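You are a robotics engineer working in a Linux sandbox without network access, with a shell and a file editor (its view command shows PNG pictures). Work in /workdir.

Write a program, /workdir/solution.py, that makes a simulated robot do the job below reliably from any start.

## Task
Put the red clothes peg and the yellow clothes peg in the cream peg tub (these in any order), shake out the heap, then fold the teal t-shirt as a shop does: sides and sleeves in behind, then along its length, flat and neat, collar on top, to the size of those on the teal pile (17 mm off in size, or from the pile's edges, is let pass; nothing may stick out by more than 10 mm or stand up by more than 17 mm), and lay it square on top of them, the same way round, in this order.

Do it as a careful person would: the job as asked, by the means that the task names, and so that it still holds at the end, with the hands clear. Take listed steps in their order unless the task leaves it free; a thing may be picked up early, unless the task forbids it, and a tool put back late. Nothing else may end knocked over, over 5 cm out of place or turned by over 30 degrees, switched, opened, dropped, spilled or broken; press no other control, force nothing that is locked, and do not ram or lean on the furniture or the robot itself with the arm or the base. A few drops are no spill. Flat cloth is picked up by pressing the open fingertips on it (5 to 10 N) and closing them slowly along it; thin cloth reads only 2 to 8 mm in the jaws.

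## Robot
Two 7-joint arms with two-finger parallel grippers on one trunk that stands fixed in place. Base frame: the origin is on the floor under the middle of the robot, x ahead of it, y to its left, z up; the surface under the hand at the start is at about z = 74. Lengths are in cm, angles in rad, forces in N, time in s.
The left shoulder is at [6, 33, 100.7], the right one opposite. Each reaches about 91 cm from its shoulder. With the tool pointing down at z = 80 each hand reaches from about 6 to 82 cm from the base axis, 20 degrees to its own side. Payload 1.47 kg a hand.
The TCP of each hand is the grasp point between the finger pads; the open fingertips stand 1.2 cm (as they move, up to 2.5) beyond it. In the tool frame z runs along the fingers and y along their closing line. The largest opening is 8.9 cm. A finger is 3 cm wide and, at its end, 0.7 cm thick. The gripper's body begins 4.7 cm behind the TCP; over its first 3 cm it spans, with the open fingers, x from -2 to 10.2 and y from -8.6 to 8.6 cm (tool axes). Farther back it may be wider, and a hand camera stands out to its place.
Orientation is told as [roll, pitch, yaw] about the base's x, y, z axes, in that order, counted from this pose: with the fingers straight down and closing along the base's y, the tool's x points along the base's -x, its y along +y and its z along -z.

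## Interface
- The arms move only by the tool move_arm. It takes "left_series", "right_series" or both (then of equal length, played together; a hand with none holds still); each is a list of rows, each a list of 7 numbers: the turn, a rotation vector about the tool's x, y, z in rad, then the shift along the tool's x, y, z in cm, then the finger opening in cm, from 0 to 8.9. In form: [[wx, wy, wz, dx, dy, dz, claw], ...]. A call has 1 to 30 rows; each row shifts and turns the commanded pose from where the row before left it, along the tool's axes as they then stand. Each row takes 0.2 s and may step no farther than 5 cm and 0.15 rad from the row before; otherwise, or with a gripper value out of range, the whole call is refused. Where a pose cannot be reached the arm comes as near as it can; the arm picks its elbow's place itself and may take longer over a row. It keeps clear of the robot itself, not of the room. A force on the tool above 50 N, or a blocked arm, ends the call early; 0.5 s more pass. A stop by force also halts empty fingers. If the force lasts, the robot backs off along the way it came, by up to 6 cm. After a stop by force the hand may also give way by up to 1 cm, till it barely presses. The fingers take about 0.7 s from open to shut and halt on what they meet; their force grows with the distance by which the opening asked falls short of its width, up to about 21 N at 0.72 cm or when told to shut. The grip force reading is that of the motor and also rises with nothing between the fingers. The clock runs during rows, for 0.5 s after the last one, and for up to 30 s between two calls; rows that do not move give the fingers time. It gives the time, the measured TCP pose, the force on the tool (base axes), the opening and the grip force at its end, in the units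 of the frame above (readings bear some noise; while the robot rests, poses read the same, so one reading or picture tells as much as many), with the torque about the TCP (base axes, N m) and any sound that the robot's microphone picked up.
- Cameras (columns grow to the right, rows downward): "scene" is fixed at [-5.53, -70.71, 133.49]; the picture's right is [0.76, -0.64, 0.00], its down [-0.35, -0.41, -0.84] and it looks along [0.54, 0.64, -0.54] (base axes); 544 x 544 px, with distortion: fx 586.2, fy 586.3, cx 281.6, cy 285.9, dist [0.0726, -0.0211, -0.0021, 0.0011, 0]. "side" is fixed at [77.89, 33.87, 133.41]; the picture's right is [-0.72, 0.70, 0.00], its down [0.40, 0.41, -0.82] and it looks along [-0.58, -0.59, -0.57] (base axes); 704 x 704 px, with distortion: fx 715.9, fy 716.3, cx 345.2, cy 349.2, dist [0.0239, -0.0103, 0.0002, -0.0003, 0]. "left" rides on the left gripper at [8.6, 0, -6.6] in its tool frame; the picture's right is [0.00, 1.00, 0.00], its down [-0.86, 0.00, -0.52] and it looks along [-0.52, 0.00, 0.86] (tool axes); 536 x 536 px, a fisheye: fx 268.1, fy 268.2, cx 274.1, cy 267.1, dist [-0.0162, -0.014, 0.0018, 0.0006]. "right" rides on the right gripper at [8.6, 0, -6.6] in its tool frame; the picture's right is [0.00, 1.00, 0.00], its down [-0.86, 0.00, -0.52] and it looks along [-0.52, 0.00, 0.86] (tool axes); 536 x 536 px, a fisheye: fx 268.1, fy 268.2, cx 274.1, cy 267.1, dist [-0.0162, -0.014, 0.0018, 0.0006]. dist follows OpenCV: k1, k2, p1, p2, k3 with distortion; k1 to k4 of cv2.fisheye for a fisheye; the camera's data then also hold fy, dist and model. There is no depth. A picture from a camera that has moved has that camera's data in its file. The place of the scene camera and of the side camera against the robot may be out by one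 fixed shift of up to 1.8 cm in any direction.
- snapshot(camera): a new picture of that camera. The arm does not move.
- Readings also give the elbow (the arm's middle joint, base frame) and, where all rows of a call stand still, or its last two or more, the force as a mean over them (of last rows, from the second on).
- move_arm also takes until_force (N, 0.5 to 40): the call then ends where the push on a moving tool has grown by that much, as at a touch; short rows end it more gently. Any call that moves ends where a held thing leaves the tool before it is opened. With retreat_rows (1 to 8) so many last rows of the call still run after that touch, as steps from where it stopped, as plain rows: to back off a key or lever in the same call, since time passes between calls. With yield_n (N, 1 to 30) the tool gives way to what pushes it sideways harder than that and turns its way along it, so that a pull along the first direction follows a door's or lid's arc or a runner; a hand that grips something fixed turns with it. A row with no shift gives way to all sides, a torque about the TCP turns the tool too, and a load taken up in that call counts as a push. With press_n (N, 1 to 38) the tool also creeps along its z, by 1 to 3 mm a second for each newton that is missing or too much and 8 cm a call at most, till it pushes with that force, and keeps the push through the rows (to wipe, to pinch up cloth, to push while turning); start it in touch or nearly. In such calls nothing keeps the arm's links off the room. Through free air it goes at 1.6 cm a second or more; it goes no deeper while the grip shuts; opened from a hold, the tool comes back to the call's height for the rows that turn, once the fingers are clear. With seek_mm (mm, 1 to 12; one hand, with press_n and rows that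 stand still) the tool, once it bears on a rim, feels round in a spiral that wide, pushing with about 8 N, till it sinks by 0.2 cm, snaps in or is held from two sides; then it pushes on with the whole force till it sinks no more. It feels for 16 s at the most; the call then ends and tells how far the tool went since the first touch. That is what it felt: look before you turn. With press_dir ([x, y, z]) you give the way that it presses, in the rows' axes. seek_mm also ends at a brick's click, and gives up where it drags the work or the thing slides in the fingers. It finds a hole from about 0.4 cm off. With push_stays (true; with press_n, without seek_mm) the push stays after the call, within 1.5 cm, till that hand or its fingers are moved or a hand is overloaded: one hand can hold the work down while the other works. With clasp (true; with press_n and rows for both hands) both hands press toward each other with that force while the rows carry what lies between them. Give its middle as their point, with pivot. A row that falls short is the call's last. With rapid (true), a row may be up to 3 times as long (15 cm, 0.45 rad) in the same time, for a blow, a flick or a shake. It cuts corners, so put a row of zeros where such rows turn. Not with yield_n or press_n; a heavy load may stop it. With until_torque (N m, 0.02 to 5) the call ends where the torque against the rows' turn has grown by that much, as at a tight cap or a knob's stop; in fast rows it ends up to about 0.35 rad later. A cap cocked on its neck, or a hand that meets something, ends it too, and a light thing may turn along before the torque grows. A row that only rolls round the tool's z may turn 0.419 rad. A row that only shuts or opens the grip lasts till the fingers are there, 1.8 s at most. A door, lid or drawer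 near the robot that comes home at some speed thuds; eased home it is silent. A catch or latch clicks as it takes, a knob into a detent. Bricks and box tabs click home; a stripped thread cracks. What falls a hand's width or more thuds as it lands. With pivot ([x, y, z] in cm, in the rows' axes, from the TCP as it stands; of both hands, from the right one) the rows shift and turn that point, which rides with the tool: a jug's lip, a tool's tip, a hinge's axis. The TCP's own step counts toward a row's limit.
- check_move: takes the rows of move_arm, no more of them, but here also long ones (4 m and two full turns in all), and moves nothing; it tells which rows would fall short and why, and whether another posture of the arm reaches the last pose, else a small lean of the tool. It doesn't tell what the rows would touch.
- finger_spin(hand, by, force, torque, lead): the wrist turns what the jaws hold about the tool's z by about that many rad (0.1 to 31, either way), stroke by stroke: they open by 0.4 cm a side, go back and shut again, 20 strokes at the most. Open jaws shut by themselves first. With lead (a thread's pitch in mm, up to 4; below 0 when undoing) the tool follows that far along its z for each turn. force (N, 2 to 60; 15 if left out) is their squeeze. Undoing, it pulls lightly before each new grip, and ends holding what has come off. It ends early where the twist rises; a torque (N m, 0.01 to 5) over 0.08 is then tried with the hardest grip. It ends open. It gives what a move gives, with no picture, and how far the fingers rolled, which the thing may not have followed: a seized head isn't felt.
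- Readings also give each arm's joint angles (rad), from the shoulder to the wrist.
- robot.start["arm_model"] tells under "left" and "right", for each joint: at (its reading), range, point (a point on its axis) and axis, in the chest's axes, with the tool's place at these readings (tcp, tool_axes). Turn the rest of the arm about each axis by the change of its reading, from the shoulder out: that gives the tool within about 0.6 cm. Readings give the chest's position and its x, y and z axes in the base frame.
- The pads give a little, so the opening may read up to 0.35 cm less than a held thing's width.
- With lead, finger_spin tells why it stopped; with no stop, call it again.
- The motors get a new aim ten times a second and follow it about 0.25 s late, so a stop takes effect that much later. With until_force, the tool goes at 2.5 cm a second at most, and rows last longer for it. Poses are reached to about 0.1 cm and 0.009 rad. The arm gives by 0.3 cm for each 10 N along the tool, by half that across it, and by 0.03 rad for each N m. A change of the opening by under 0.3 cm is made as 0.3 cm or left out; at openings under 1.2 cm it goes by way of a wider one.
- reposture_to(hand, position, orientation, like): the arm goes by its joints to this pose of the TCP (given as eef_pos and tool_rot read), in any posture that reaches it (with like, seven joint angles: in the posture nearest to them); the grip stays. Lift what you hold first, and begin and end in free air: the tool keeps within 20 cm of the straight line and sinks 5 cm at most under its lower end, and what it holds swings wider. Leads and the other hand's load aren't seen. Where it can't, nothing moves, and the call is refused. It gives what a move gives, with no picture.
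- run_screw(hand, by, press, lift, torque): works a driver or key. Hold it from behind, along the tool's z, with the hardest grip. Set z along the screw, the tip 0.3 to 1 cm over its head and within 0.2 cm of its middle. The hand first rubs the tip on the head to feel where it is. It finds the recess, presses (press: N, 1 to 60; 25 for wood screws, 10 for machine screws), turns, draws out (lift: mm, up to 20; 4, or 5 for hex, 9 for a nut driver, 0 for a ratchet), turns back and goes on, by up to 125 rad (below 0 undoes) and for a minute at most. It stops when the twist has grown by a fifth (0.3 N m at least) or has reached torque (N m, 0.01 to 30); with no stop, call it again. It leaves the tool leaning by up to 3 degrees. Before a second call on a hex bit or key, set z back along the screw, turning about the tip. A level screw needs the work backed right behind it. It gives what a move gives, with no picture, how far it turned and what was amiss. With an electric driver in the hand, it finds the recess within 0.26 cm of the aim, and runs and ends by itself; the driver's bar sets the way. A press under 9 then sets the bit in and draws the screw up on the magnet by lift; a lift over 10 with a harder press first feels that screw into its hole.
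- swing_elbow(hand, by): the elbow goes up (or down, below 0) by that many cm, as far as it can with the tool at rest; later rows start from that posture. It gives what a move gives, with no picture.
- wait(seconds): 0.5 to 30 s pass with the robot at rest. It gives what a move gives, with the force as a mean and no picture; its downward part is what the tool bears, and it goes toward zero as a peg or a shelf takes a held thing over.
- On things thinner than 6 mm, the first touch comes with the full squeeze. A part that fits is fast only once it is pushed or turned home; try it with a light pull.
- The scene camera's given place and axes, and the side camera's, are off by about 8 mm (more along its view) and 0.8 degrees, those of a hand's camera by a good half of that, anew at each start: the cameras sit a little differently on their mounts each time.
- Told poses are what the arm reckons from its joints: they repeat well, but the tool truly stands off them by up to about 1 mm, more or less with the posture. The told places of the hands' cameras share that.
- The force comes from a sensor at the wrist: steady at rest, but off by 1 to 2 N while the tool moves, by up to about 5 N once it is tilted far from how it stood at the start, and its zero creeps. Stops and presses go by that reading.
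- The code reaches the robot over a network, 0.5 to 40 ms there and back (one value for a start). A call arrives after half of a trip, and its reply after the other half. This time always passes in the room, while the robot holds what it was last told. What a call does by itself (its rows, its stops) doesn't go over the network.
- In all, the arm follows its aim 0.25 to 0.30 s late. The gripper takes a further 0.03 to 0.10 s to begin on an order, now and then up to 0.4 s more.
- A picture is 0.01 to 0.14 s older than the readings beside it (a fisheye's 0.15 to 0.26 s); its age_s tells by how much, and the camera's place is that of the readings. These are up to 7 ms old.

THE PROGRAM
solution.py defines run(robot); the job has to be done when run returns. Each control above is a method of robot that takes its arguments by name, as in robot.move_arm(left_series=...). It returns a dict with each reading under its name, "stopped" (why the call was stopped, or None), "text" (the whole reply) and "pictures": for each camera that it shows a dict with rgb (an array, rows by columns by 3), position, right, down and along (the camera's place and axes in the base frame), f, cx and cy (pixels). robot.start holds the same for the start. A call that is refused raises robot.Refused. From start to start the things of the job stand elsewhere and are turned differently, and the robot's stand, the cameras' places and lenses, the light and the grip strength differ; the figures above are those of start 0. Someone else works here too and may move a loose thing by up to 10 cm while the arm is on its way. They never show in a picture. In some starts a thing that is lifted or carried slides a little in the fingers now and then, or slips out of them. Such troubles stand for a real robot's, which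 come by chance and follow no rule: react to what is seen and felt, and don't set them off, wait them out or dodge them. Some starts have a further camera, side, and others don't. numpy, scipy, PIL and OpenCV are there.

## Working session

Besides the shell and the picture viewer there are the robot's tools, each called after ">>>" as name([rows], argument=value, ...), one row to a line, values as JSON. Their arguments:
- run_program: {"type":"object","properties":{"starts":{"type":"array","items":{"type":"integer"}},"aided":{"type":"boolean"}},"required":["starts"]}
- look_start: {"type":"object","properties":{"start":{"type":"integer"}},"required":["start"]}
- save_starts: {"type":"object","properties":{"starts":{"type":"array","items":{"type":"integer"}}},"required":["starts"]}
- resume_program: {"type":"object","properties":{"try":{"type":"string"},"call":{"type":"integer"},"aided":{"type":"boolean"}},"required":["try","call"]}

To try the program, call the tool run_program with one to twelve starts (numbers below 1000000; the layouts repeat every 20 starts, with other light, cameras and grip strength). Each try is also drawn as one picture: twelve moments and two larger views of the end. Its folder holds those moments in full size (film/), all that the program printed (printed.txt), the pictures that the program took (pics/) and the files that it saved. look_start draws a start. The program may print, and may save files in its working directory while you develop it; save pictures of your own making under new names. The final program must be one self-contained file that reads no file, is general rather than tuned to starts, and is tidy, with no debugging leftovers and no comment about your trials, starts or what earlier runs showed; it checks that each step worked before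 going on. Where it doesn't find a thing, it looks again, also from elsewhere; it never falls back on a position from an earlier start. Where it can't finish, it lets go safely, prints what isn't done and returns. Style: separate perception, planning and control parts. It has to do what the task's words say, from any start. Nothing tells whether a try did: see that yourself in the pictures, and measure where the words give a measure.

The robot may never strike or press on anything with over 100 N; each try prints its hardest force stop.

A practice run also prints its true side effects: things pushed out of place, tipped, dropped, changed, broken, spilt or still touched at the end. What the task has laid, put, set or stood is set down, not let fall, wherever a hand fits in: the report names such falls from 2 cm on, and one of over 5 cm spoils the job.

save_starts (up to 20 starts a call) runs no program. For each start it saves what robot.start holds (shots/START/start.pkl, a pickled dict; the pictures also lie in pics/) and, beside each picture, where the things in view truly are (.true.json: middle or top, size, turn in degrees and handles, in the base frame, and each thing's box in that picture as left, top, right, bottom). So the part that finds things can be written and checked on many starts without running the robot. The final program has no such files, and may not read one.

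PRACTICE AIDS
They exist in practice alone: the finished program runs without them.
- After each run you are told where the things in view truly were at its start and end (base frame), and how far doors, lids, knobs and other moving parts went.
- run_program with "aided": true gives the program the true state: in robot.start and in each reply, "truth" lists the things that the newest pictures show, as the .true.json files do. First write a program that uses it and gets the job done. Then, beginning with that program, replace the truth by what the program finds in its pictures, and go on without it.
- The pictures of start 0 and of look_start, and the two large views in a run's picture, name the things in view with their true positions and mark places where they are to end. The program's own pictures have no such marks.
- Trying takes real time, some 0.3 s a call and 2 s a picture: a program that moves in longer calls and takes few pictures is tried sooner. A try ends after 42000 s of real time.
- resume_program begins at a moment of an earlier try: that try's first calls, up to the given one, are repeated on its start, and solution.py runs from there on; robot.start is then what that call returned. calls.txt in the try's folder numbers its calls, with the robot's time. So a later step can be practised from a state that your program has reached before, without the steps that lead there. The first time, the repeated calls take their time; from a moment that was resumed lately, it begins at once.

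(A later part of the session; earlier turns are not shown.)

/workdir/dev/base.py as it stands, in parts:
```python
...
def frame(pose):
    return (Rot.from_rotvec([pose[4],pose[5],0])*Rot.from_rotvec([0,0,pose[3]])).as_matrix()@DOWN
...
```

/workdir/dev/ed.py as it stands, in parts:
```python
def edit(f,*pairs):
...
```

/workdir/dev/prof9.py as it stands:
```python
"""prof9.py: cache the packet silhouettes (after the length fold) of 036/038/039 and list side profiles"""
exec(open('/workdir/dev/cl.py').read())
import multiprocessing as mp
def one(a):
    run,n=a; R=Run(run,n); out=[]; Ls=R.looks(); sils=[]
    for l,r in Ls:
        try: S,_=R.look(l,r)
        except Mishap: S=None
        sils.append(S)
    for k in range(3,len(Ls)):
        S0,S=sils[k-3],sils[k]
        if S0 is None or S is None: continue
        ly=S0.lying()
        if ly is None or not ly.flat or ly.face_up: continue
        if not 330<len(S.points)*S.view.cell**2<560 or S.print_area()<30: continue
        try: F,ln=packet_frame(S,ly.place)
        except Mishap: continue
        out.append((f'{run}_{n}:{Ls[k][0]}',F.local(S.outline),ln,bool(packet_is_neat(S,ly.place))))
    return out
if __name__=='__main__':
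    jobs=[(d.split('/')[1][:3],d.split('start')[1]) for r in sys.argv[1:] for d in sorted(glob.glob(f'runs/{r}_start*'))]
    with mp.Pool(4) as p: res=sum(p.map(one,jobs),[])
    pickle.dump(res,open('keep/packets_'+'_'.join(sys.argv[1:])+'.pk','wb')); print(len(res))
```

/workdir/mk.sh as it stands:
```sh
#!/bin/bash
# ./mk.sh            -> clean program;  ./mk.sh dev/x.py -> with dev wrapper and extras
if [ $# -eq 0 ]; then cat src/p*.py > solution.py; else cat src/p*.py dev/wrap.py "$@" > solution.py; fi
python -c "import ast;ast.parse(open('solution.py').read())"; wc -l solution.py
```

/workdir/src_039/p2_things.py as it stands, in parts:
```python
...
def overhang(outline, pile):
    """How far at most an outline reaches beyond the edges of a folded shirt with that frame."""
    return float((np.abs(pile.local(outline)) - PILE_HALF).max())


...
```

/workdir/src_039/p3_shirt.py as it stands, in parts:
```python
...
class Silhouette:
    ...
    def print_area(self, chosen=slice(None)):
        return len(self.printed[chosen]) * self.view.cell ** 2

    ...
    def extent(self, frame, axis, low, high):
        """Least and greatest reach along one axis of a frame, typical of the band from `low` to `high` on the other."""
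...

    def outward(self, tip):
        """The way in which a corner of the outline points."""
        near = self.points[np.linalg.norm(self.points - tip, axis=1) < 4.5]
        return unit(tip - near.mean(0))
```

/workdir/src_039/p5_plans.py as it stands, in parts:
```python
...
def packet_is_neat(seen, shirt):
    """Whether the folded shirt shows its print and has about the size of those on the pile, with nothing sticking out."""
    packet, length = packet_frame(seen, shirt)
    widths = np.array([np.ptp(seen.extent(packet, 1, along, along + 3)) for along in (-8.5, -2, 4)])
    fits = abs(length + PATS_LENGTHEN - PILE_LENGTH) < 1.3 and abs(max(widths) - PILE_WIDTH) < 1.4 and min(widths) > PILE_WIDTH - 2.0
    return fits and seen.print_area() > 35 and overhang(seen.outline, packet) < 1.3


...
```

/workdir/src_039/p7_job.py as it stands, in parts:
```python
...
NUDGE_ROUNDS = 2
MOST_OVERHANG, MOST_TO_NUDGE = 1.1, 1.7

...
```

```bash
cd /workdir && python - <<'EOF'
exec(open('dev/ed.py').read())
edit('src/p3_shirt.py',('''    def outward(self, tip):''','''    def side_bulge(self, frame, low, high):
        """How far at most a side stands out from the straight line between two places along a frame."""
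        reaches = np.array([self.extent(frame, 1, at - 0.2, at + 0.2) for at in np.linspace(low, high, 14)]) * (-1, 1)
        return (reaches - np.linspace(reaches[0], reaches[-1], len(reaches))).max()

    def outward(self, tip):'''))
edit('src/p5_plans.py',('''    return fits and seen.print_area() > 35 and overhang(seen.outline, packet) < 1.3
''','''    tucked_in = overhang(seen.outline, packet) < 1.3 and seen.side_bulge(packet, 1.8 - length / 2, 4) < 0.8
    return fits and tucked_in and seen.print_area() > 35
'''))
edit('src/p7_job.py',('MOST_OVERHANG, MOST_TO_NUDGE = 1.1, 1.7','MOST_OVERHANG, MOST_TO_NUDGE = 1.1, 1.35'))
EOF
./mk.sh && python dev/prof9.py 036 039 && python - <<'EOF'
import pickle
for n,o,l,ok in pickle.load(open('/workdir/keep/packets_036_039.pk','rb')): print(n,ok,end='; ')
EOF
cat src/p6_control.py
```

```text
1492 solution.py
29
036_161:127 True; 036_163:315 False; 036_163:572 False; 036_163:773 True; 036_166:145 True; 036_168:168 True; 036_169:166 True; 036_170:183 True; 036_172:303 False; 036_172:467 True; 036_173:166 True; 036_176:170 True; 036_178:183 True; 036_191:169 True; 036_194:165 True; 039_220:129 True; 039_221:158 True; 039_222:127 False; 039_222:293 True; 039_223:215 False; 039_223:329 True; 039_224:127 True; 039_225:129 False; 039_227:127 True; 039_229:166 True; 039_232:170 True; 039_235:132 True; 039_237:126 True; 039_239:127 True; 

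# ---------------------------------------------------------------------------
# Control
# ---------------------------------------------------------------------------

MOST_ROWS = 30
BRISK, STEADY, GENTLE = 34.0, 19.0, 11.0
PINCH_TRIES = 3


class Arms:
    """Moves the hands, and keeps the poses that they were last told."""

    def __init__(self, robot):
        self.robot, self.reading = robot, robot.start
        self.aim = {}
        for hand in HANDS:
            roll = SIDE[hand] * self.reading[hand + "_joint angles"][6]
            self.aim[hand] = self.measured(hand, azimuth(hand, self.reading[hand + "_eef_pos"]) + PI + roll, self.gap(hand))

    def measured(self, hand, near_yaw, opening):
        axes = Rotation.from_euler("xyz", self.reading[hand + "_tool_rot"]).as_matrix() @ POINTING_DOWN
        return Pose.of_tool(np.array(self.reading[hand + "_eef_pos"], float), axes, near_yaw, opening)

    def gap(self, hand):
        return self.reading[hand + "_finger_gap"]

    def holding(self):
        return [hand for hand in HANDS if self.aim[hand].opening == 0 and self.gap(hand) > 0.08]

    def play(self, paths, **options):
        """Plays one pose a row; tells whether the hands got to the end."""
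        scale = 3 if options.get("rapid") else 1
        paths = in_short_steps({hand: [self.aim[hand], *path] for hand, path in paths.items()}, 4.9 * scale, 0.145 * scale)
        for first in range(0, len(next(iter(paths.values()))), MOST_ROWS):
            parts = {hand: [self.aim[hand], *path[first:first + MOST_ROWS]] for hand, path in paths.items()}
            self.reading = self.robot.move_arm(**{hand + "_series": rows_along(part) for hand, part in parts.items()}, **options)
            if not all([self._note_end(hand, part, "press_n" in options) for hand, part in parts.items()]):
                return False
        return True

    def _note_end(self, hand, path, pressed):
        end = path[-1]
        now = self.measured(hand, end.yaw, end.opening)
        off = np.abs(np.subtract(now, end))
        cut_short = self.reading["stopped"] or "out of reach" in self.reading["text"]
        if cut_short or off[:2 if pressed else 3].max() > 1.2 or off[3:6].max() > 0.08:
            nearest = min(path, key=lambda pose: distance(pose[:3], now[:3]))
            self.aim[hand] = self.measured(hand, nearest.yaw, end.opening)
            return False
        if pressed:
            end = end.but(z=now.z - 0.3)
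        elif distance(path[-2][:3], end[:3]) < 1.6:
            end = end.but(at=now.at, z=now.z)
        self.aim[hand] = end
        return True

    def glide(self, goals, speed=BRISK):
        """Goes smoothly to a pose, or through a list of poses, for each hand named."""
        routes = {hand: [goal] if isinstance(goal, Pose) else goal for hand, goal in goals.items()}
        routes = {hand: [self.aim[hand]] + [within_reach(hand, pose) for pose in route] for hand, route in routes.items()}
        return self.play(eased(routes, speed), rapid=True)

    def reach(self, goals, speed=BRISK):
        if not self.glide(goals, speed):
            raise Mishap("a hand did not get to its place")

    def check_grip(self, hands, arrived=True):
        if not arrived or set(hands) - set(self.holding()):
            raise Mishap("the grip was lost or the way was blocked")

    def carry(self, goals, speed=STEADY):
        self.check_grip(goals, self.glide(goals, speed))

    def settle_elbow(self, hand):
        """Sets the elbow upright again; left to itself it drifts toward the trunk or a joint's end."""
        aim = self.aim[hand]
        toward = azimuth(hand, aim.at)
        if abs(self.reading[hand + "_joint angles"][2]) > 0.3:
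            like = [-SIDE[hand] * toward, 0, 0, 1.7, 0, 1.5, SIDE[hand] * (aim.yaw - toward - PI)]
            with suppress(self.robot.Refused):
                self.reading = self.robot.reposture_to(hand=hand, position=self.reading[hand + "_eef_pos"],
                                                       orientation=self.reading[hand + "_tool_rot"], like=list(map(float, like)))
                self.aim[hand] = self.measured(hand, aim.yaw, aim.opening)

    def lower_to_touch(self, hand, z, force):
        start = self.aim[hand]
        self.play({hand: straight(start, start.but(z=z), int((start.z - z) / 0.35) + 1)}, until_force=force)

    def set_opening(self, hands, opening):
        self.play({hand: [self.aim[hand].but(opening=opening)] for hand in hands})

    def come_down(self, goals):
        """Lowers the hands slowly; one that meets anything firm stops them."""
        if not self.play({hand: straight(self.aim[hand], within_reach(hand, pose), 8) for hand, pose in goals.items()}, until_force=15):
            raise Mishap("something is in a hand's way")

    def pinch(self, starts, pinches):
        """Presses the open fingertips on the cloth and shuts them along it; a hand that gets too little tries farther in."""
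        self.reach({hand: coming_in(pose, pinches[hand])[0] for hand, pose in starts.items()})
        for tries in range(1, PINCH_TRIES + 1):
            self.reach({hand: coming_in(pose, pinches[hand])[1] for hand, pose in starts.items()}, STEADY)
            self.come_down(starts)
            if not self.play({hand: closing_path(self.aim[hand], pinches[hand]) for hand in starts}, press_n=6):
                self.set_opening(starts, 0)
            starts = {hand: pose.moved(0.9 * pinches[hand].sweep - 0.5 * pinches[hand].camera)
                      for hand, pose in starts.items() if self.gap(hand) <= pinches[hand].bite.least_gap}
            if not starts:
                return
        raise Mishap("the cloth could not be pinched")

    def stroke(self, way, heights, length):
        self.play({hand: stroke_path(hand, self.aim[hand], way, height, length) for hand, height in heights.items()}, rapid=True)

    def let_go(self, hands=HANDS):
        """Opens where the hands are and rises clear."""
        opened = {hand: self.aim[hand].but(opening=max(self.aim[hand].opening, 3.5)) for hand in hands}
        self.play({hand: [pose.moved(up=up) for up in (0.02, 0.04, 1, 4, 8)] for hand, pose in opened.items()})


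class Cameras:
    """The hands' cameras, with their mount errors taken out once these are known."""

    def __init__(self, robot, arms):
        self.robot, self.arms = robot, arms
        self.mounts = {hand: np.zeros(6) for hand in HANDS}

    def picture(self, hand):
        return Picture(self.robot.snapshot(camera=hand)["pictures"][hand], self.mounts[hand], self.arms.gap(hand))

    def calibrate(self, hand, shots):
        self.mounts[hand] = calibrate_mount(shots)
```

```bash
cd /workdir && ./mk.sh dev/none.py && timeout 500 python dev/mock2.py 151 2>&1 | tail -5; ./mk.sh && python -m pyflakes solution.py; python -c "import ast;ast.parse(open('solution.py').read())"; rm -rf src_040; cp -r src src_040; cp solution.py src_040/solution_040.py; df -h . | tail -1
```

```text
1576 solution.py
Not done: the board is not back in its place
1492 solution.py
/dev/vda        252G   11G   71G  13% /
python3.13: No module named pyflakes
```

>>> run_program(starts=[226,228,230,231,233,234,236,238,243,245,252,257])

```text
start 226: the program ran to its end; ended at 276 s after 158 calls; force stops 0; side effects: none; picture: runs/040_start226/film.png
truly, at the start (base frame, cm): red clothes peg middle [40.2, -32.0, 75.6], turned -91.0 degrees; peg tub top [51.4, -36.0, 75.2], turned -95.0 degrees; yellow clothes peg middle [39.7, -37.4, 75.6], turned -91.0 degrees; teal t-shirt middle [49.9, 0.3, 77.0], its own corners (two of the hem, then the upper outer ends) [[42.8, -0.5, 74.2], [48.3, 0.1, 74.1], [53.5, -9.9, 74.1], [43.9, 7.8, 74.1]], the middle of its top edge [58.5, -2.4, 74.4], 20% lying open; folded teal t-shirt middle [42.2, -53.4, 77.9], turned -94.0 degrees; folded teal t-shirt middle [43.2, -53.5, 75.8], turned -97.0 degrees; plywood shirt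 board middle [43.3, -46.8, 74.4], turned -95.0 degrees; cream peg tub middle [51.4, -36.0, 76.8], turned -95.0 degrees
truly, at the end (base frame, cm): red clothes peg middle [51.7, -34.4, 76.0], turned -96.0 degrees; peg tub top [51.4, -36.3, 75.2], turned -96.0 degrees; yellow clothes peg middle [51.4, -37.7, 76.0], turned -96.0 degrees; teal t-shirt middle [41.0, -53.7, 80.0], its own corners (two of the hem, then the upper outer ends) [[50.5, -50.2, 79.7], [49.1, -58.6, 79.8], [43.8, -56.1, 79.9], [41.8, -57.1, 81.1]], the middle of its top edge [52.9, -54.3, 79.1], 30% lying open; folded teal t-shirt middle [42.1, -53.6, 77.9], turned -95.0 degrees; folded teal t-shirt middle [43.1, -53.7, 75.8], turned -97.0 degrees; plywood shirt board middle [43.3, -47.0, 74.4], turned -96.0 degrees; cream peg tub middle [51.4, -36.3, 76.8], turned -96.0 degrees

start 228: the program ran to its end; ended at 329 s after 178 calls; force stops 0; side effects: none; picture: runs/040_start228/film.png
truly, at the start (base frame, cm): red clothes peg middle [37.8, -29.9, 75.6], turned 140.0 degrees; peg tub top [48.6, -34.7, 75.2], turned -88.0 degrees; yellow clothes peg middle [37.2, -37.6, 75.6], turned -84.0 degrees; teal t-shirt middle [43.1, -2.3, 77.0], its own corners (two of the hem, then the upper outer ends) [[50.2, -1.5, 74.2], [44.7, -2.1, 74.1], [39.5, 7.9, 74.1], [49.1, -9.8, 74.1]], the middle of its top edge [34.5, 0.4, 74.4], 20% lying open; folded teal t-shirt middle [41.9, -53.1, 77.9], turned -86.0 degrees; folded teal t-shirt middle [43.0, -52.5, 75.8], turned -89.0 degrees; plywood shirt board middle [42.1, -46.5, 74.4], turned -88.0 degrees; cream peg tub middle [48.6, -34.7, 76.8], turned -88.0 degrees
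truly, at the end (base frame, cm): red clothes peg middle [48.2, -33.2, 76.0], turned 90.0 degrees; peg tub top [48.7, -35.0, 75.2], turned -89.0 degrees; yellow clothes peg middle [48.6, -36.6, 76.0], turned -89.0 degrees; teal t-shirt middle [40.3, -53.1, 80.1], its own corners (two of the hem, then the upper outer ends) [[48.5, -48.9, 79.7], [47.5, -56.5, 80.0], [44.9, -57.4, 79.9], [43.1, -56.9, 81.2]], the middle of its top edge [51.6, -52.2, 79.1], 28% lying open; folded teal t-shirt middle [41.5, -53.4, 77.9], turned -88.0 degrees; folded teal t-shirt middle [42.6, -52.9, 75.8], turned -90.0 degrees; plywood shirt board middle [41.9, -46.7, 74.4], turned -89.0 degrees; cream peg tub middle [48.7, -35.0, 76.8], turned -89.0 degrees

start 230: the program ran to its end; ended at 434 s after 221 calls; force stops 0; side effects: none; picture: runs/040_start230/film.png
truly, at the start (base frame, cm): red clothes peg middle [32.8, -31.8, 75.6], turned 84.0 degrees; peg tub top [48.8, -34.7, 75.2], turned -89.0 degrees; yellow clothes peg middle [34.9, -36.7, 75.6], turned 117.0 degrees; teal t-shirt middle [43.1, -2.2, 77.0], its own corners (two of the hem, then the upper outer ends) [[50.2, -1.5, 74.2], [44.7, -2.1, 74.1], [39.5, 7.9, 74.1], [49.1, -9.8, 74.1]], the middle of its top edge [34.5, 0.4, 74.4], 20% lying open; folded teal t-shirt middle [41.5, -53.0, 77.9], turned -88.0 degrees; folded teal t-shirt middle [42.5, -52.5, 75.8], turned -91.0 degrees; plywood shirt board middle [42.0, -46.3, 74.4], turned -89.0 degrees; cream peg tub middle [48.8, -34.7, 76.8], turned -89.0 degrees
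truly, at the end (base frame, cm): red clothes peg middle [48.6, -33.4, 76.0], turned 89.0 degrees; peg tub top [49.0, -35.1, 75.2], turned -90.0 degrees; yellow clothes peg middle [48.8, -36.7, 76.0], turned 93.0 degrees; teal t-shirt middle [40.2, -53.2, 80.1], its own corners (two of the hem, then the upper outer ends) [[48.7, -49.7, 79.4], [47.9, -56.5, 79.7], [43.6, -56.9, 80.2], [42.1, -49.5, 80.4]], the middle of its top edge [51.6, -53.5, 79.1], 29% lying open; folded teal t-shirt middle [41.6, -53.3, 77.9], turned -89.0 degrees; folded teal t-shirt middle [42.6, -52.8, 75.8], turned -91.0 degrees; plywood shirt board middle [42.1, -46.6, 74.4], turned -90.0 degrees; cream peg tub middle [49.0, -35.1, 76.8], turned -90.0 degrees; pink washing tub middle [55.5, 33.7, 77.5], turned 19.0 degrees

start 231: the program ran to its end; ended at 579 s after 279 calls; force stops 0; side effects: none; picture: runs/040_start231/film.png
truly, at the start (base frame, cm): red clothes peg middle [37.7, -38.2, 75.6], turned -126.0 degrees; peg tub top [47.1, -40.9, 75.2], turned -89.0 degrees; yellow clothes peg middle [35.7, -43.6, 75.6], turned -85.0 degrees; teal t-shirt middle [43.1, -7.3, 77.0], its own corners (two of the hem, then the upper outer ends) [[50.2, -6.5, 74.2], [44.7, -7.1, 74.1], [39.5, 2.9, 74.1], [49.1, -14.8, 74.1]], the middle of its top edge [34.5, -4.6, 74.4], 20% lying open; folded teal t-shirt middle [40.0, -59.2, 77.9], turned -88.0 degrees; folded teal t-shirt middle [41.0, -58.7, 75.8], turned -90.0 degrees; plywood shirt board middle [40.4, -52.5, 74.4], turned -89.0 degrees; cream peg tub middle [47.1, -40.9, 76.8], turned -89.0 degrees
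truly, at the end (base frame, cm): red clothes peg middle [47.2, -39.5, 76.0], turned -87.0 degrees; peg tub top [47.2, -41.1, 75.2], turned -89.0 degrees; yellow clothes peg middle [47.2, -42.8, 76.0], turned -88.0 degrees; teal t-shirt middle [38.8, -59.8, 80.1], its own corners (two of the hem, then the upper outer ends) [[47.6, -56.3, 79.9], [45.8, -62.4, 80.1], [42.9, -63.4, 80.1], [41.6, -64.5, 80.9]], the middle of its top edge [50.6, -59.0, 79.1], 28% lying open; folded teal t-shirt middle [40.2, -59.5, 77.9], turned -87.0 degrees; folded teal t-shirt middle [41.2, -59.0, 75.8], turned -90.0 degrees; plywood shirt board middle [40.5, -52.8, 74.4], turned -89.0 degrees; cream peg tub middle [47.2, -41.1, 76.8], turned -89.0 degrees

start 233: the program ran to its end; ended at 360 s after 192 calls; force stops 0; side effects: none; picture: runs/040_start233/film.png
truly, at the start (base frame, cm): red clothes peg middle [37.2, -38.1, 75.6], turned -92.0 degrees; peg tub top [48.3, -42.3, 75.2], turned -96.0 degrees; yellow clothes peg middle [37.6, -42.8, 75.6], turned 75.0 degrees; teal t-shirt middle [43.1, -7.2, 77.0], its own corners (two of the hem, then the upper outer ends) [[50.2, -6.5, 74.2], [44.7, -7.1, 74.1], [39.5, 2.9, 74.1], [49.1, -14.8, 74.1]], the middle of its top edge [34.5, -4.6, 74.4], 20% lying open; cream peg tub middle [48.3, -42.3, 76.8], turned -96.0 degrees; folded teal t-shirt middle [38.9, -59.6, 77.9], turned -95.0 degrees; plywood shirt board middle [40.1, -53.0, 74.4], turned -96.0 degrees; folded teal t-shirt middle [39.9, -59.8, 75.8], turned -97.0 degrees; pink washing tub middle [63.4, 26.5, 77.5], turned -8.0 degrees
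truly, at the end (base frame, cm): red clothes peg middle [49.2, -41.3, 76.0], turned -99.0 degrees; peg tub top [48.4, -42.8, 75.2], turned -97.0 degrees; yellow clothes peg middle [48.3, -44.5, 76.0], turned 83.0 degrees; teal t-shirt middle [37.4, -59.0, 80.2], its own corners (two of the hem, then the upper outer ends) [[46.1, -58.7, 80.2], [46.1, -62.8, 80.0], [40.8, -62.5, 79.8], [36.4, -50.5, 79.6]], the middle of its top edge [48.6, -59.3, 79.2], 26% lying open; folded teal t-shirt middle [38.6, -59.9, 77.9], turned -96.0 degrees; folded teal t-shirt middle [39.6, -60.2, 75.8], turned -99.0 degrees; plywood shirt board middle [39.9, -53.3, 74.4], turned -97.0 degrees; cream peg tub middle [48.4, -42.8, 76.8], turned -97.0 degrees; pink washing tub middle [63.4, 26.5, 77.5], turned -8.0 degrees

start 234: the program ran to its end; ended at 322 s after 177 calls; force stops 0; side effects: none; picture: runs/040_start234/film.png
truly, at the start (base frame, cm): red clothes peg middle [37.4, -32.5, 75.6], turned -92.0 degrees; peg tub top [48.6, -36.7, 75.2], turned -96.0 degrees; yellow clothes peg middle [36.9, -37.9, 75.6], turned -92.0 degrees; teal t-shirt middle [43.1, -2.3, 77.0], its own corners (two of the hem, then the upper outer ends) [[50.2, -1.5, 74.2], [44.7, -2.1, 74.1], [39.5, 7.9, 74.1], [49.1, -9.8, 74.1]], the middle of its top edge [34.5, 0.4, 74.4], 20% lying open; folded teal t-shirt middle [39.2, -53.9, 77.9], turned -95.0 degrees; folded teal t-shirt middle [40.2, -54.1, 75.8], turned -97.0 degrees; plywood shirt board middle [40.4, -47.4, 74.4], turned -96.0 degrees; cream peg tub middle [48.6, -36.7, 76.8], turned -96.0 degrees
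truly, at the end (base frame, cm): red clothes peg middle [49.3, -35.1, 76.0], turned -95.0 degrees; peg tub top [48.7, -36.9, 75.2], turned -96.0 degrees; yellow clothes peg middle [48.7, -38.4, 76.0], turned -94.0 degrees; teal t-shirt middle [38.3, -54.0, 80.1], its own corners (two of the hem, then the upper outer ends) [[47.7, -52.6, 79.8], [46.3, -57.1, 79.8], [41.0, -58.0, 80.3], [39.0, -56.2, 81.2]], the middle of its top edge [49.9, -56.0, 79.1], 28% lying open; folded teal t-shirt middle [39.3, -54.2, 77.9], turned -95.0 degrees; folded teal t-shirt middle [40.3, -54.3, 75.8], turned -98.0 degrees; plywood shirt board middle [40.5, -47.6, 74.4], turned -96.0 degrees; cream peg tub middle [48.7, -36.9, 76.8], turned -96.0 degrees

start 236: the program ran to its end; ended at 608 s after 282 calls; force stops 0; side effects: none; picture: runs/040_start236/film.png
truly, at the start (base frame, cm): red clothes peg middle [37.5, -32.1, 75.6], turned -85.0 degrees; peg tub top [49.1, -34.9, 75.2], turned -89.0 degrees; yellow clothes peg middle [37.6, -37.6, 75.6], turned -85.0 degrees; teal t-shirt middle [43.1, -2.3, 77.0], its own corners (two of the hem, then the upper outer ends) [[50.2, -1.5, 74.2], [44.7, -2.1, 74.1], [39.5, 7.9, 74.1], [49.1, -9.8, 74.1]], the middle of its top edge [34.5, 0.4, 74.4], 20% lying open; folded teal t-shirt middle [41.8, -53.2, 77.9], turned -88.0 degrees; folded teal t-shirt middle [42.8, -52.7, 75.8], turned -91.0 degrees; plywood shirt board middle [42.2, -46.5, 74.4], turned -89.0 degrees; cream peg tub middle [49.1, -34.9, 76.8], turned -89.0 degrees
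truly, at the end (base frame, cm): red clothes peg middle [49.5, -33.4, 76.0], turned -90.0 degrees; peg tub top [49.3, -35.3, 75.2], turned -90.0 degrees; yellow clothes peg middle [49.5, -36.7, 76.0], turned -88.0 degrees; teal t-shirt middle [40.5, -53.8, 80.1], its own corners (two of the hem, then the upper outer ends) [[49.9, -49.4, 79.6], [47.4, -56.4, 80.1], [46.0, -58.9, 79.9], [41.3, -49.1, 79.8]], the middle of its top edge [52.3, -52.6, 79.1], 28% lying open; folded teal t-shirt middle [41.8, -53.4, 77.9], turned -89.0 degrees; folded teal t-shirt middle [42.8, -53.0, 75.8], turned -91.0 degrees; plywood shirt board middle [42.3, -46.8, 74.4], turned -90.0 degrees; cream peg tub middle [49.3, -35.3, 76.8], turned -90.0 degrees

start 238: the program ran to its end; ended at 327 s after 181 calls; force stops 0; side effects: none; picture: runs/040_start238/film.png
truly, at the start (base frame, cm): red clothes peg middle [41.1, -43.3, 75.6], turned -83.0 degrees; peg tub top [52.7, -45.7, 75.2], turned -87.0 degrees; yellow clothes peg middle [41.3, -48.8, 75.6], turned -83.0 degrees; teal t-shirt middle [48.1, -12.2, 77.0], its own corners (two of the hem, then the upper outer ends) [[55.2, -11.5, 74.2], [49.7, -12.1, 74.1], [44.5, -2.1, 74.1], [54.1, -19.8, 74.1]], the middle of its top edge [39.5, -9.6, 74.4], 20% lying open; cream peg tub middle [52.7, -45.7, 76.8], turned -87.0 degrees; plywood shirt board middle [46.2, -57.5, 74.4], turned -87.0 degrees; folded teal t-shirt middle [46.0, -64.2, 77.9], turned -86.0 degrees; folded teal t-shirt middle [47.3, -63.6, 75.8], turned -89.0 degrees
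truly, at the end (base frame, cm): red clothes peg middle [52.9, -43.9, 76.0], turned -89.0 degrees; peg tub top [52.6, -45.7, 75.2], turned -88.0 degrees; yellow clothes peg middle [52.9, -47.2, 76.0], turned -87.0 degrees; teal t-shirt middle [44.4, -64.6, 80.1], its own corners (two of the hem, then the upper outer ends) [[53.7, -60.8, 79.4], [53.2, -65.9, 80.0], [45.5, -66.3, 80.3], [47.3, -68.1, 81.1]], the middle of its top edge [55.5, -64.4, 79.1], 28% lying open; folded teal t-shirt middle [45.9, -64.2, 77.9], turned -86.0 degrees; folded teal t-shirt middle [47.0, -63.6, 75.8], turned -89.0 degrees; plywood shirt board middle [46.1, -57.5, 74.4], turned -88.0 degrees; cream peg tub middle [52.6, -45.7, 76.8], turned -88.0 degrees; pink washing tub middle [67.9, 22.6, 77.5], turned -2.0 degrees

start 243: the program ran to its end; ended at 346 s after 185 calls; force stops 0; side effects: none; picture: runs/040_start243/film.png
truly, at the start (base frame, cm): red clothes peg middle [44.8, -38.6, 75.6], turned 154.0 degrees; peg tub top [55.6, -43.3, 75.2], turned -91.0 degrees; yellow clothes peg middle [44.0, -45.5, 75.6], turned -87.0 degrees; teal t-shirt middle [48.1, -7.2, 77.0], its own corners (two of the hem, then the upper outer ends) [[55.2, -6.5, 74.2], [49.7, -7.1, 74.1], [44.5, 2.9, 74.1], [54.1, -14.8, 74.1]], the middle of its top edge [39.5, -4.6, 74.4], 20% lying open; folded teal t-shirt middle [47.7, -61.3, 77.9], turned -90.0 degrees; folded teal t-shirt middle [48.7, -61.0, 75.8], turned -93.0 degrees; plywood shirt board middle [48.3, -54.6, 74.4], turned -91.0 degrees; cream peg tub middle [55.6, -43.3, 76.8], turned -91.0 degrees; pink washing tub middle [59.4, 29.5, 77.5], turned 14.0 degrees
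truly, at the end (base frame, cm): red clothes peg middle [55.5, -41.7, 76.0], turned 87.0 degrees; peg tub top [55.6, -43.6, 75.2], turned -92.0 degrees; yellow clothes peg middle [55.7, -45.2, 76.0], turned -92.0 degrees; teal t-shirt middle [46.3, -61.5, 80.1], its own corners (two of the hem, then the upper outer ends) [[55.1, -57.4, 80.0], [54.4, -64.4, 79.9], [50.9, -65.7, 80.6], [48.6, -64.3, 80.8]], the middle of its top edge [58.0, -60.3, 79.2], 29% lying open; folded teal t-shirt middle [47.4, -61.6, 77.9], turned -91.0 degrees; folded teal t-shirt middle [48.4, -61.4, 75.8], turned -93.0 degrees; plywood shirt board middle [48.2, -55.0, 74.4], turned -92.0 degrees; cream peg tub middle [55.6, -43.6, 76.8], turned -92.0 degrees; pink washing tub middle [59.4, 29.5, 77.5], turned 14.0 degrees

start 245: the program ran to its end; ended at 249 s after 145 calls; force stops 0; side effects: none; picture: runs/040_start245/film.png
truly, at the start (base frame, cm): red clothes peg middle [35.3, -33.8, 75.6], turned -80.0 degrees; peg tub top [47.1, -35.6, 75.2], turned -84.0 degrees; yellow clothes peg middle [35.9, -39.3, 75.6], turned -80.0 degrees; teal t-shirt middle [44.9, 0.3, 77.0], its own corners (two of the hem, then the upper outer ends) [[37.8, -0.5, 74.2], [43.3, 0.1, 74.1], [48.5, -9.9, 74.1], [38.9, 7.8, 74.1]], the middle of its top edge [53.5, -2.4, 74.4], 20% lying open; folded teal t-shirt middle [41.4, -54.4, 77.9], turned -83.0 degrees; folded teal t-shirt middle [42.6, -53.5, 75.8], turned -86.0 degrees; plywood shirt board middle [41.3, -47.8, 74.4], turned -84.0 degrees; cream peg tub middle [47.1, -35.6, 76.8], turned -84.0 degrees
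truly, at the end (base frame, cm): red clothes peg middle [47.1, -34.4, 76.0], turned -86.0 degrees; peg tub top [47.1, -36.1, 75.2], turned -84.0 degrees; yellow clothes peg middle [47.3, -37.7, 76.0], turned -83.0 degrees; teal t-shirt middle [39.9, -54.9, 80.1], its own corners (two of the hem, then the upper outer ends) [[48.8, -50.2, 80.2], [48.4, -56.4, 80.1], [38.0, -64.3, 79.8], [41.0, -50.5, 80.0]], the middle of its top edge [51.3, -53.4, 79.1], 28% lying open; folded teal t-shirt middle [41.4, -54.9, 77.9], turned -83.0 degrees; folded teal t-shirt middle [42.6, -53.9, 75.8], turned -86.0 degrees; plywood shirt board middle [41.3, -48.2, 74.4], turned -84.0 degrees; cream peg tub middle [47.1, -36.1, 76.8], turned -84.0 degrees

start 252: the program ran to its end; ended at 385 s after 200 calls; force stops 0; side effects: none; picture: runs/040_start252/film.png
truly, at the start (base frame, cm): red clothes peg middle [42.2, -37.5, 75.6], turned -86.0 degrees; peg tub top [53.7, -40.6, 75.2], turned -90.0 degrees; yellow clothes peg middle [39.8, -42.5, 75.6], turned -92.0 degrees; teal t-shirt middle [48.1, -7.3, 77.0], its own corners (two of the hem, then the upper outer ends) [[55.2, -6.5, 74.2], [49.7, -7.1, 74.1], [44.5, 2.9, 74.1], [54.1, -14.8, 74.1]], the middle of its top edge [39.5, -4.6, 74.4], 20% lying open; folded teal t-shirt middle [46.1, -58.7, 77.9], turned -89.0 degrees; folded teal t-shirt middle [47.1, -58.3, 75.8], turned -91.0 degrees; plywood shirt board middle [46.7, -52.0, 74.4], turned -90.0 degrees; cream peg tub middle [53.7, -40.6, 76.8], turned -90.0 degrees
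truly, at the end (base frame, cm): red clothes peg middle [54.0, -39.3, 76.0], turned -91.0 degrees; peg tub top [53.8, -41.1, 75.2], turned -91.0 degrees; yellow clothes peg middle [53.9, -42.7, 76.0], turned -91.0 degrees; teal t-shirt middle [44.8, -59.2, 80.1], its own corners (two of the hem, then the upper outer ends) [[54.6, -55.0, 79.5], [53.4, -61.4, 79.9], [47.4, -62.0, 80.2], [45.8, -62.8, 81.5]], the middle of its top edge [56.1, -59.3, 79.1], 27% lying open; folded teal t-shirt middle [46.0, -59.2, 77.9], turned -90.0 degrees; folded teal t-shirt middle [47.0, -58.9, 75.8], turned -92.0 degrees; plywood shirt board middle [46.6, -52.5, 74.4], turned -91.0 degrees; cream peg tub middle [53.8, -41.1, 76.8], turned -91.0 degrees

start 257: the program ran to its end; ended at 244 s after 143 calls; force stops 0; side effects: none; picture: runs/040_start257/film.png
truly, at the start (base frame, cm): red clothes peg middle [34.6, -39.5, 75.6], turned -82.0 degrees; peg tub top [46.3, -41.7, 75.2], turned -86.0 degrees; yellow clothes peg middle [35.0, -45.0, 75.6], turned -82.0 degrees; teal t-shirt middle [44.9, -4.7, 77.0], its own corners (two of the hem, then the upper outer ends) [[37.8, -5.5, 74.2], [43.3, -4.9, 74.1], [48.5, -14.9, 74.1], [38.9, 2.8, 74.1]], the middle of its top edge [53.5, -7.4, 74.4], 20% lying open; folded teal t-shirt middle [40.0, -60.4, 77.9], turned -85.0 degrees; plywood shirt board middle [40.0, -53.7, 74.4], turned -86.0 degrees; cream peg tub middle [46.3, -41.7, 76.8], turned -86.0 degrees; folded teal t-shirt middle [41.2, -59.6, 75.8], turned -88.0 degrees
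truly, at the end (base frame, cm): red clothes peg middle [46.2, -40.3, 76.0], turned -86.0 degrees; peg tub top [46.2, -42.1, 75.2], turned -87.0 degrees; yellow clothes peg middle [46.2, -43.6, 76.0], turned -87.0 degrees; teal t-shirt middle [38.5, -60.8, 80.1], its own corners (two of the hem, then the upper outer ends) [[47.0, -56.2, 79.6], [45.8, -63.4, 80.0], [40.8, -63.1, 80.3], [39.9, -56.6, 80.1]], the middle of its top edge [48.9, -59.8, 79.3], 28% lying open; folded teal t-shirt middle [39.7, -60.6, 77.9], turned -86.0 degrees; folded teal t-shirt middle [40.9, -59.9, 75.8], turned -88.0 degrees; plywood shirt board middle [39.9, -54.0, 74.4], turned -87.0 degrees; cream peg tub middle [46.2, -42.1, 76.8], turned -87.0 degrees; pink washing tub middle [59.0, 32.3, 77.5], turned -3.0 degrees
```

```bash
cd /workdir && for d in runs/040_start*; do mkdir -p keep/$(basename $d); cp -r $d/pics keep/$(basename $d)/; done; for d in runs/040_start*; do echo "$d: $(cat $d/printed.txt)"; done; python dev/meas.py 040
```

```text
runs/040_start226: 
runs/040_start228: 
runs/040_start230: 
runs/040_start231: 
runs/040_start233: 
runs/040_start234: 
runs/040_start236: 
runs/040_start238: 
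runs/040_start243: 
runs/040_start245: 
runs/040_start252: 
runs/040_start257: 
226
   165 stack near -0.31/-0.15  far -0.67/0.35  left  0.15/0.35  right  0.69/1.06 | 1.06
   172 stack near -0.34/-0.18  far -0.60/0.35  left  0.07/0.28  right  0.63/0.83 | 0.83
   179 stack near -0.30/-0.14  far -0.67/0.35  left  0.07/0.27  right  0.63/0.80 | 0.80
      height median 81.0 p90 81.6 (share 0.63)
228
   201 stack near  0.07/0.43  far -1.40/0.44  left -0.03/0.36  right -0.59/-0.32 | 0.44
      height median 81.0 p90 81.4 (share 0.64)
230
   249 stack near -0.02/0.07  far -1.29/-0.41  left -0.05/0.32  right -0.24/-0.07 | 0.32
      height median 80.6 p90 81.0 (share 0.68)
231
   314 stack near -0.13/0.02  far -1.03/0.11  left -0.30/-0.10  right -0.15/0.06 | 0.11
      height median 81.1 p90 81.4 (share 0.77)
233
   210 stack near -0.49/-0.33  far -1.29/-0.10  left  0.06/0.60  right -0.72/-0.59 | 0.60
   216 stack near -0.46/-0.29  far -1.36/-0.03  left -0.01/0.11  right -0.78/-0.63 | 0.11
      height median 81.5 p90 81.9 (share 0.60)
234
   200 stack near -0.39/-0.10  far -0.63/0.13  left -0.26/-0.04  right -0.51/-0.14 | 0.13
      height median 81.5 p90 81.9 (share 0.43)
236
   316 stack near -0.07/0.05  far -0.98/0.17  left -0.24/-0.10  right  0.06/0.47 | 0.47
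      height median 81.7 p90 82.1 (share 0.65)
238
   204 stack near -0.12/0.16  far -1.34/-0.37  left -0.32/-0.15  right -0.10/0.36 | 0.36
      height median 81.3 p90 82.1 (share 0.66)
243
   202 stack near -0.06/0.19  far -0.93/0.72  left -0.15/0.62  right -0.11/0.12 | 0.72
   208 stack near -0.21/0.09  far -0.69/0.72  left -0.16/0.16  right -0.11/0.12 | 0.72
      height median 81.2 p90 81.6 (share 0.75)
245
   164 stack near -0.02/0.21  far -1.39/-0.26  left  0.19/0.42  right -0.37/0.38 | 0.42
      height median 81.1 p90 81.7 (share 0.55)
252
   226 stack near -0.16/-0.04  far -1.14/0.07  left -0.17/-0.01  right -0.53/-0.19 | 0.07
      height median 81.2 p90 81.6 (share 0.69)
257
   161 stack near -0.07/0.11  far -1.12/0.05  left -0.07/0.25  right -0.12/0.44 | 0.44
      height median 81.5 p90 82.1 (share 0.69)
```

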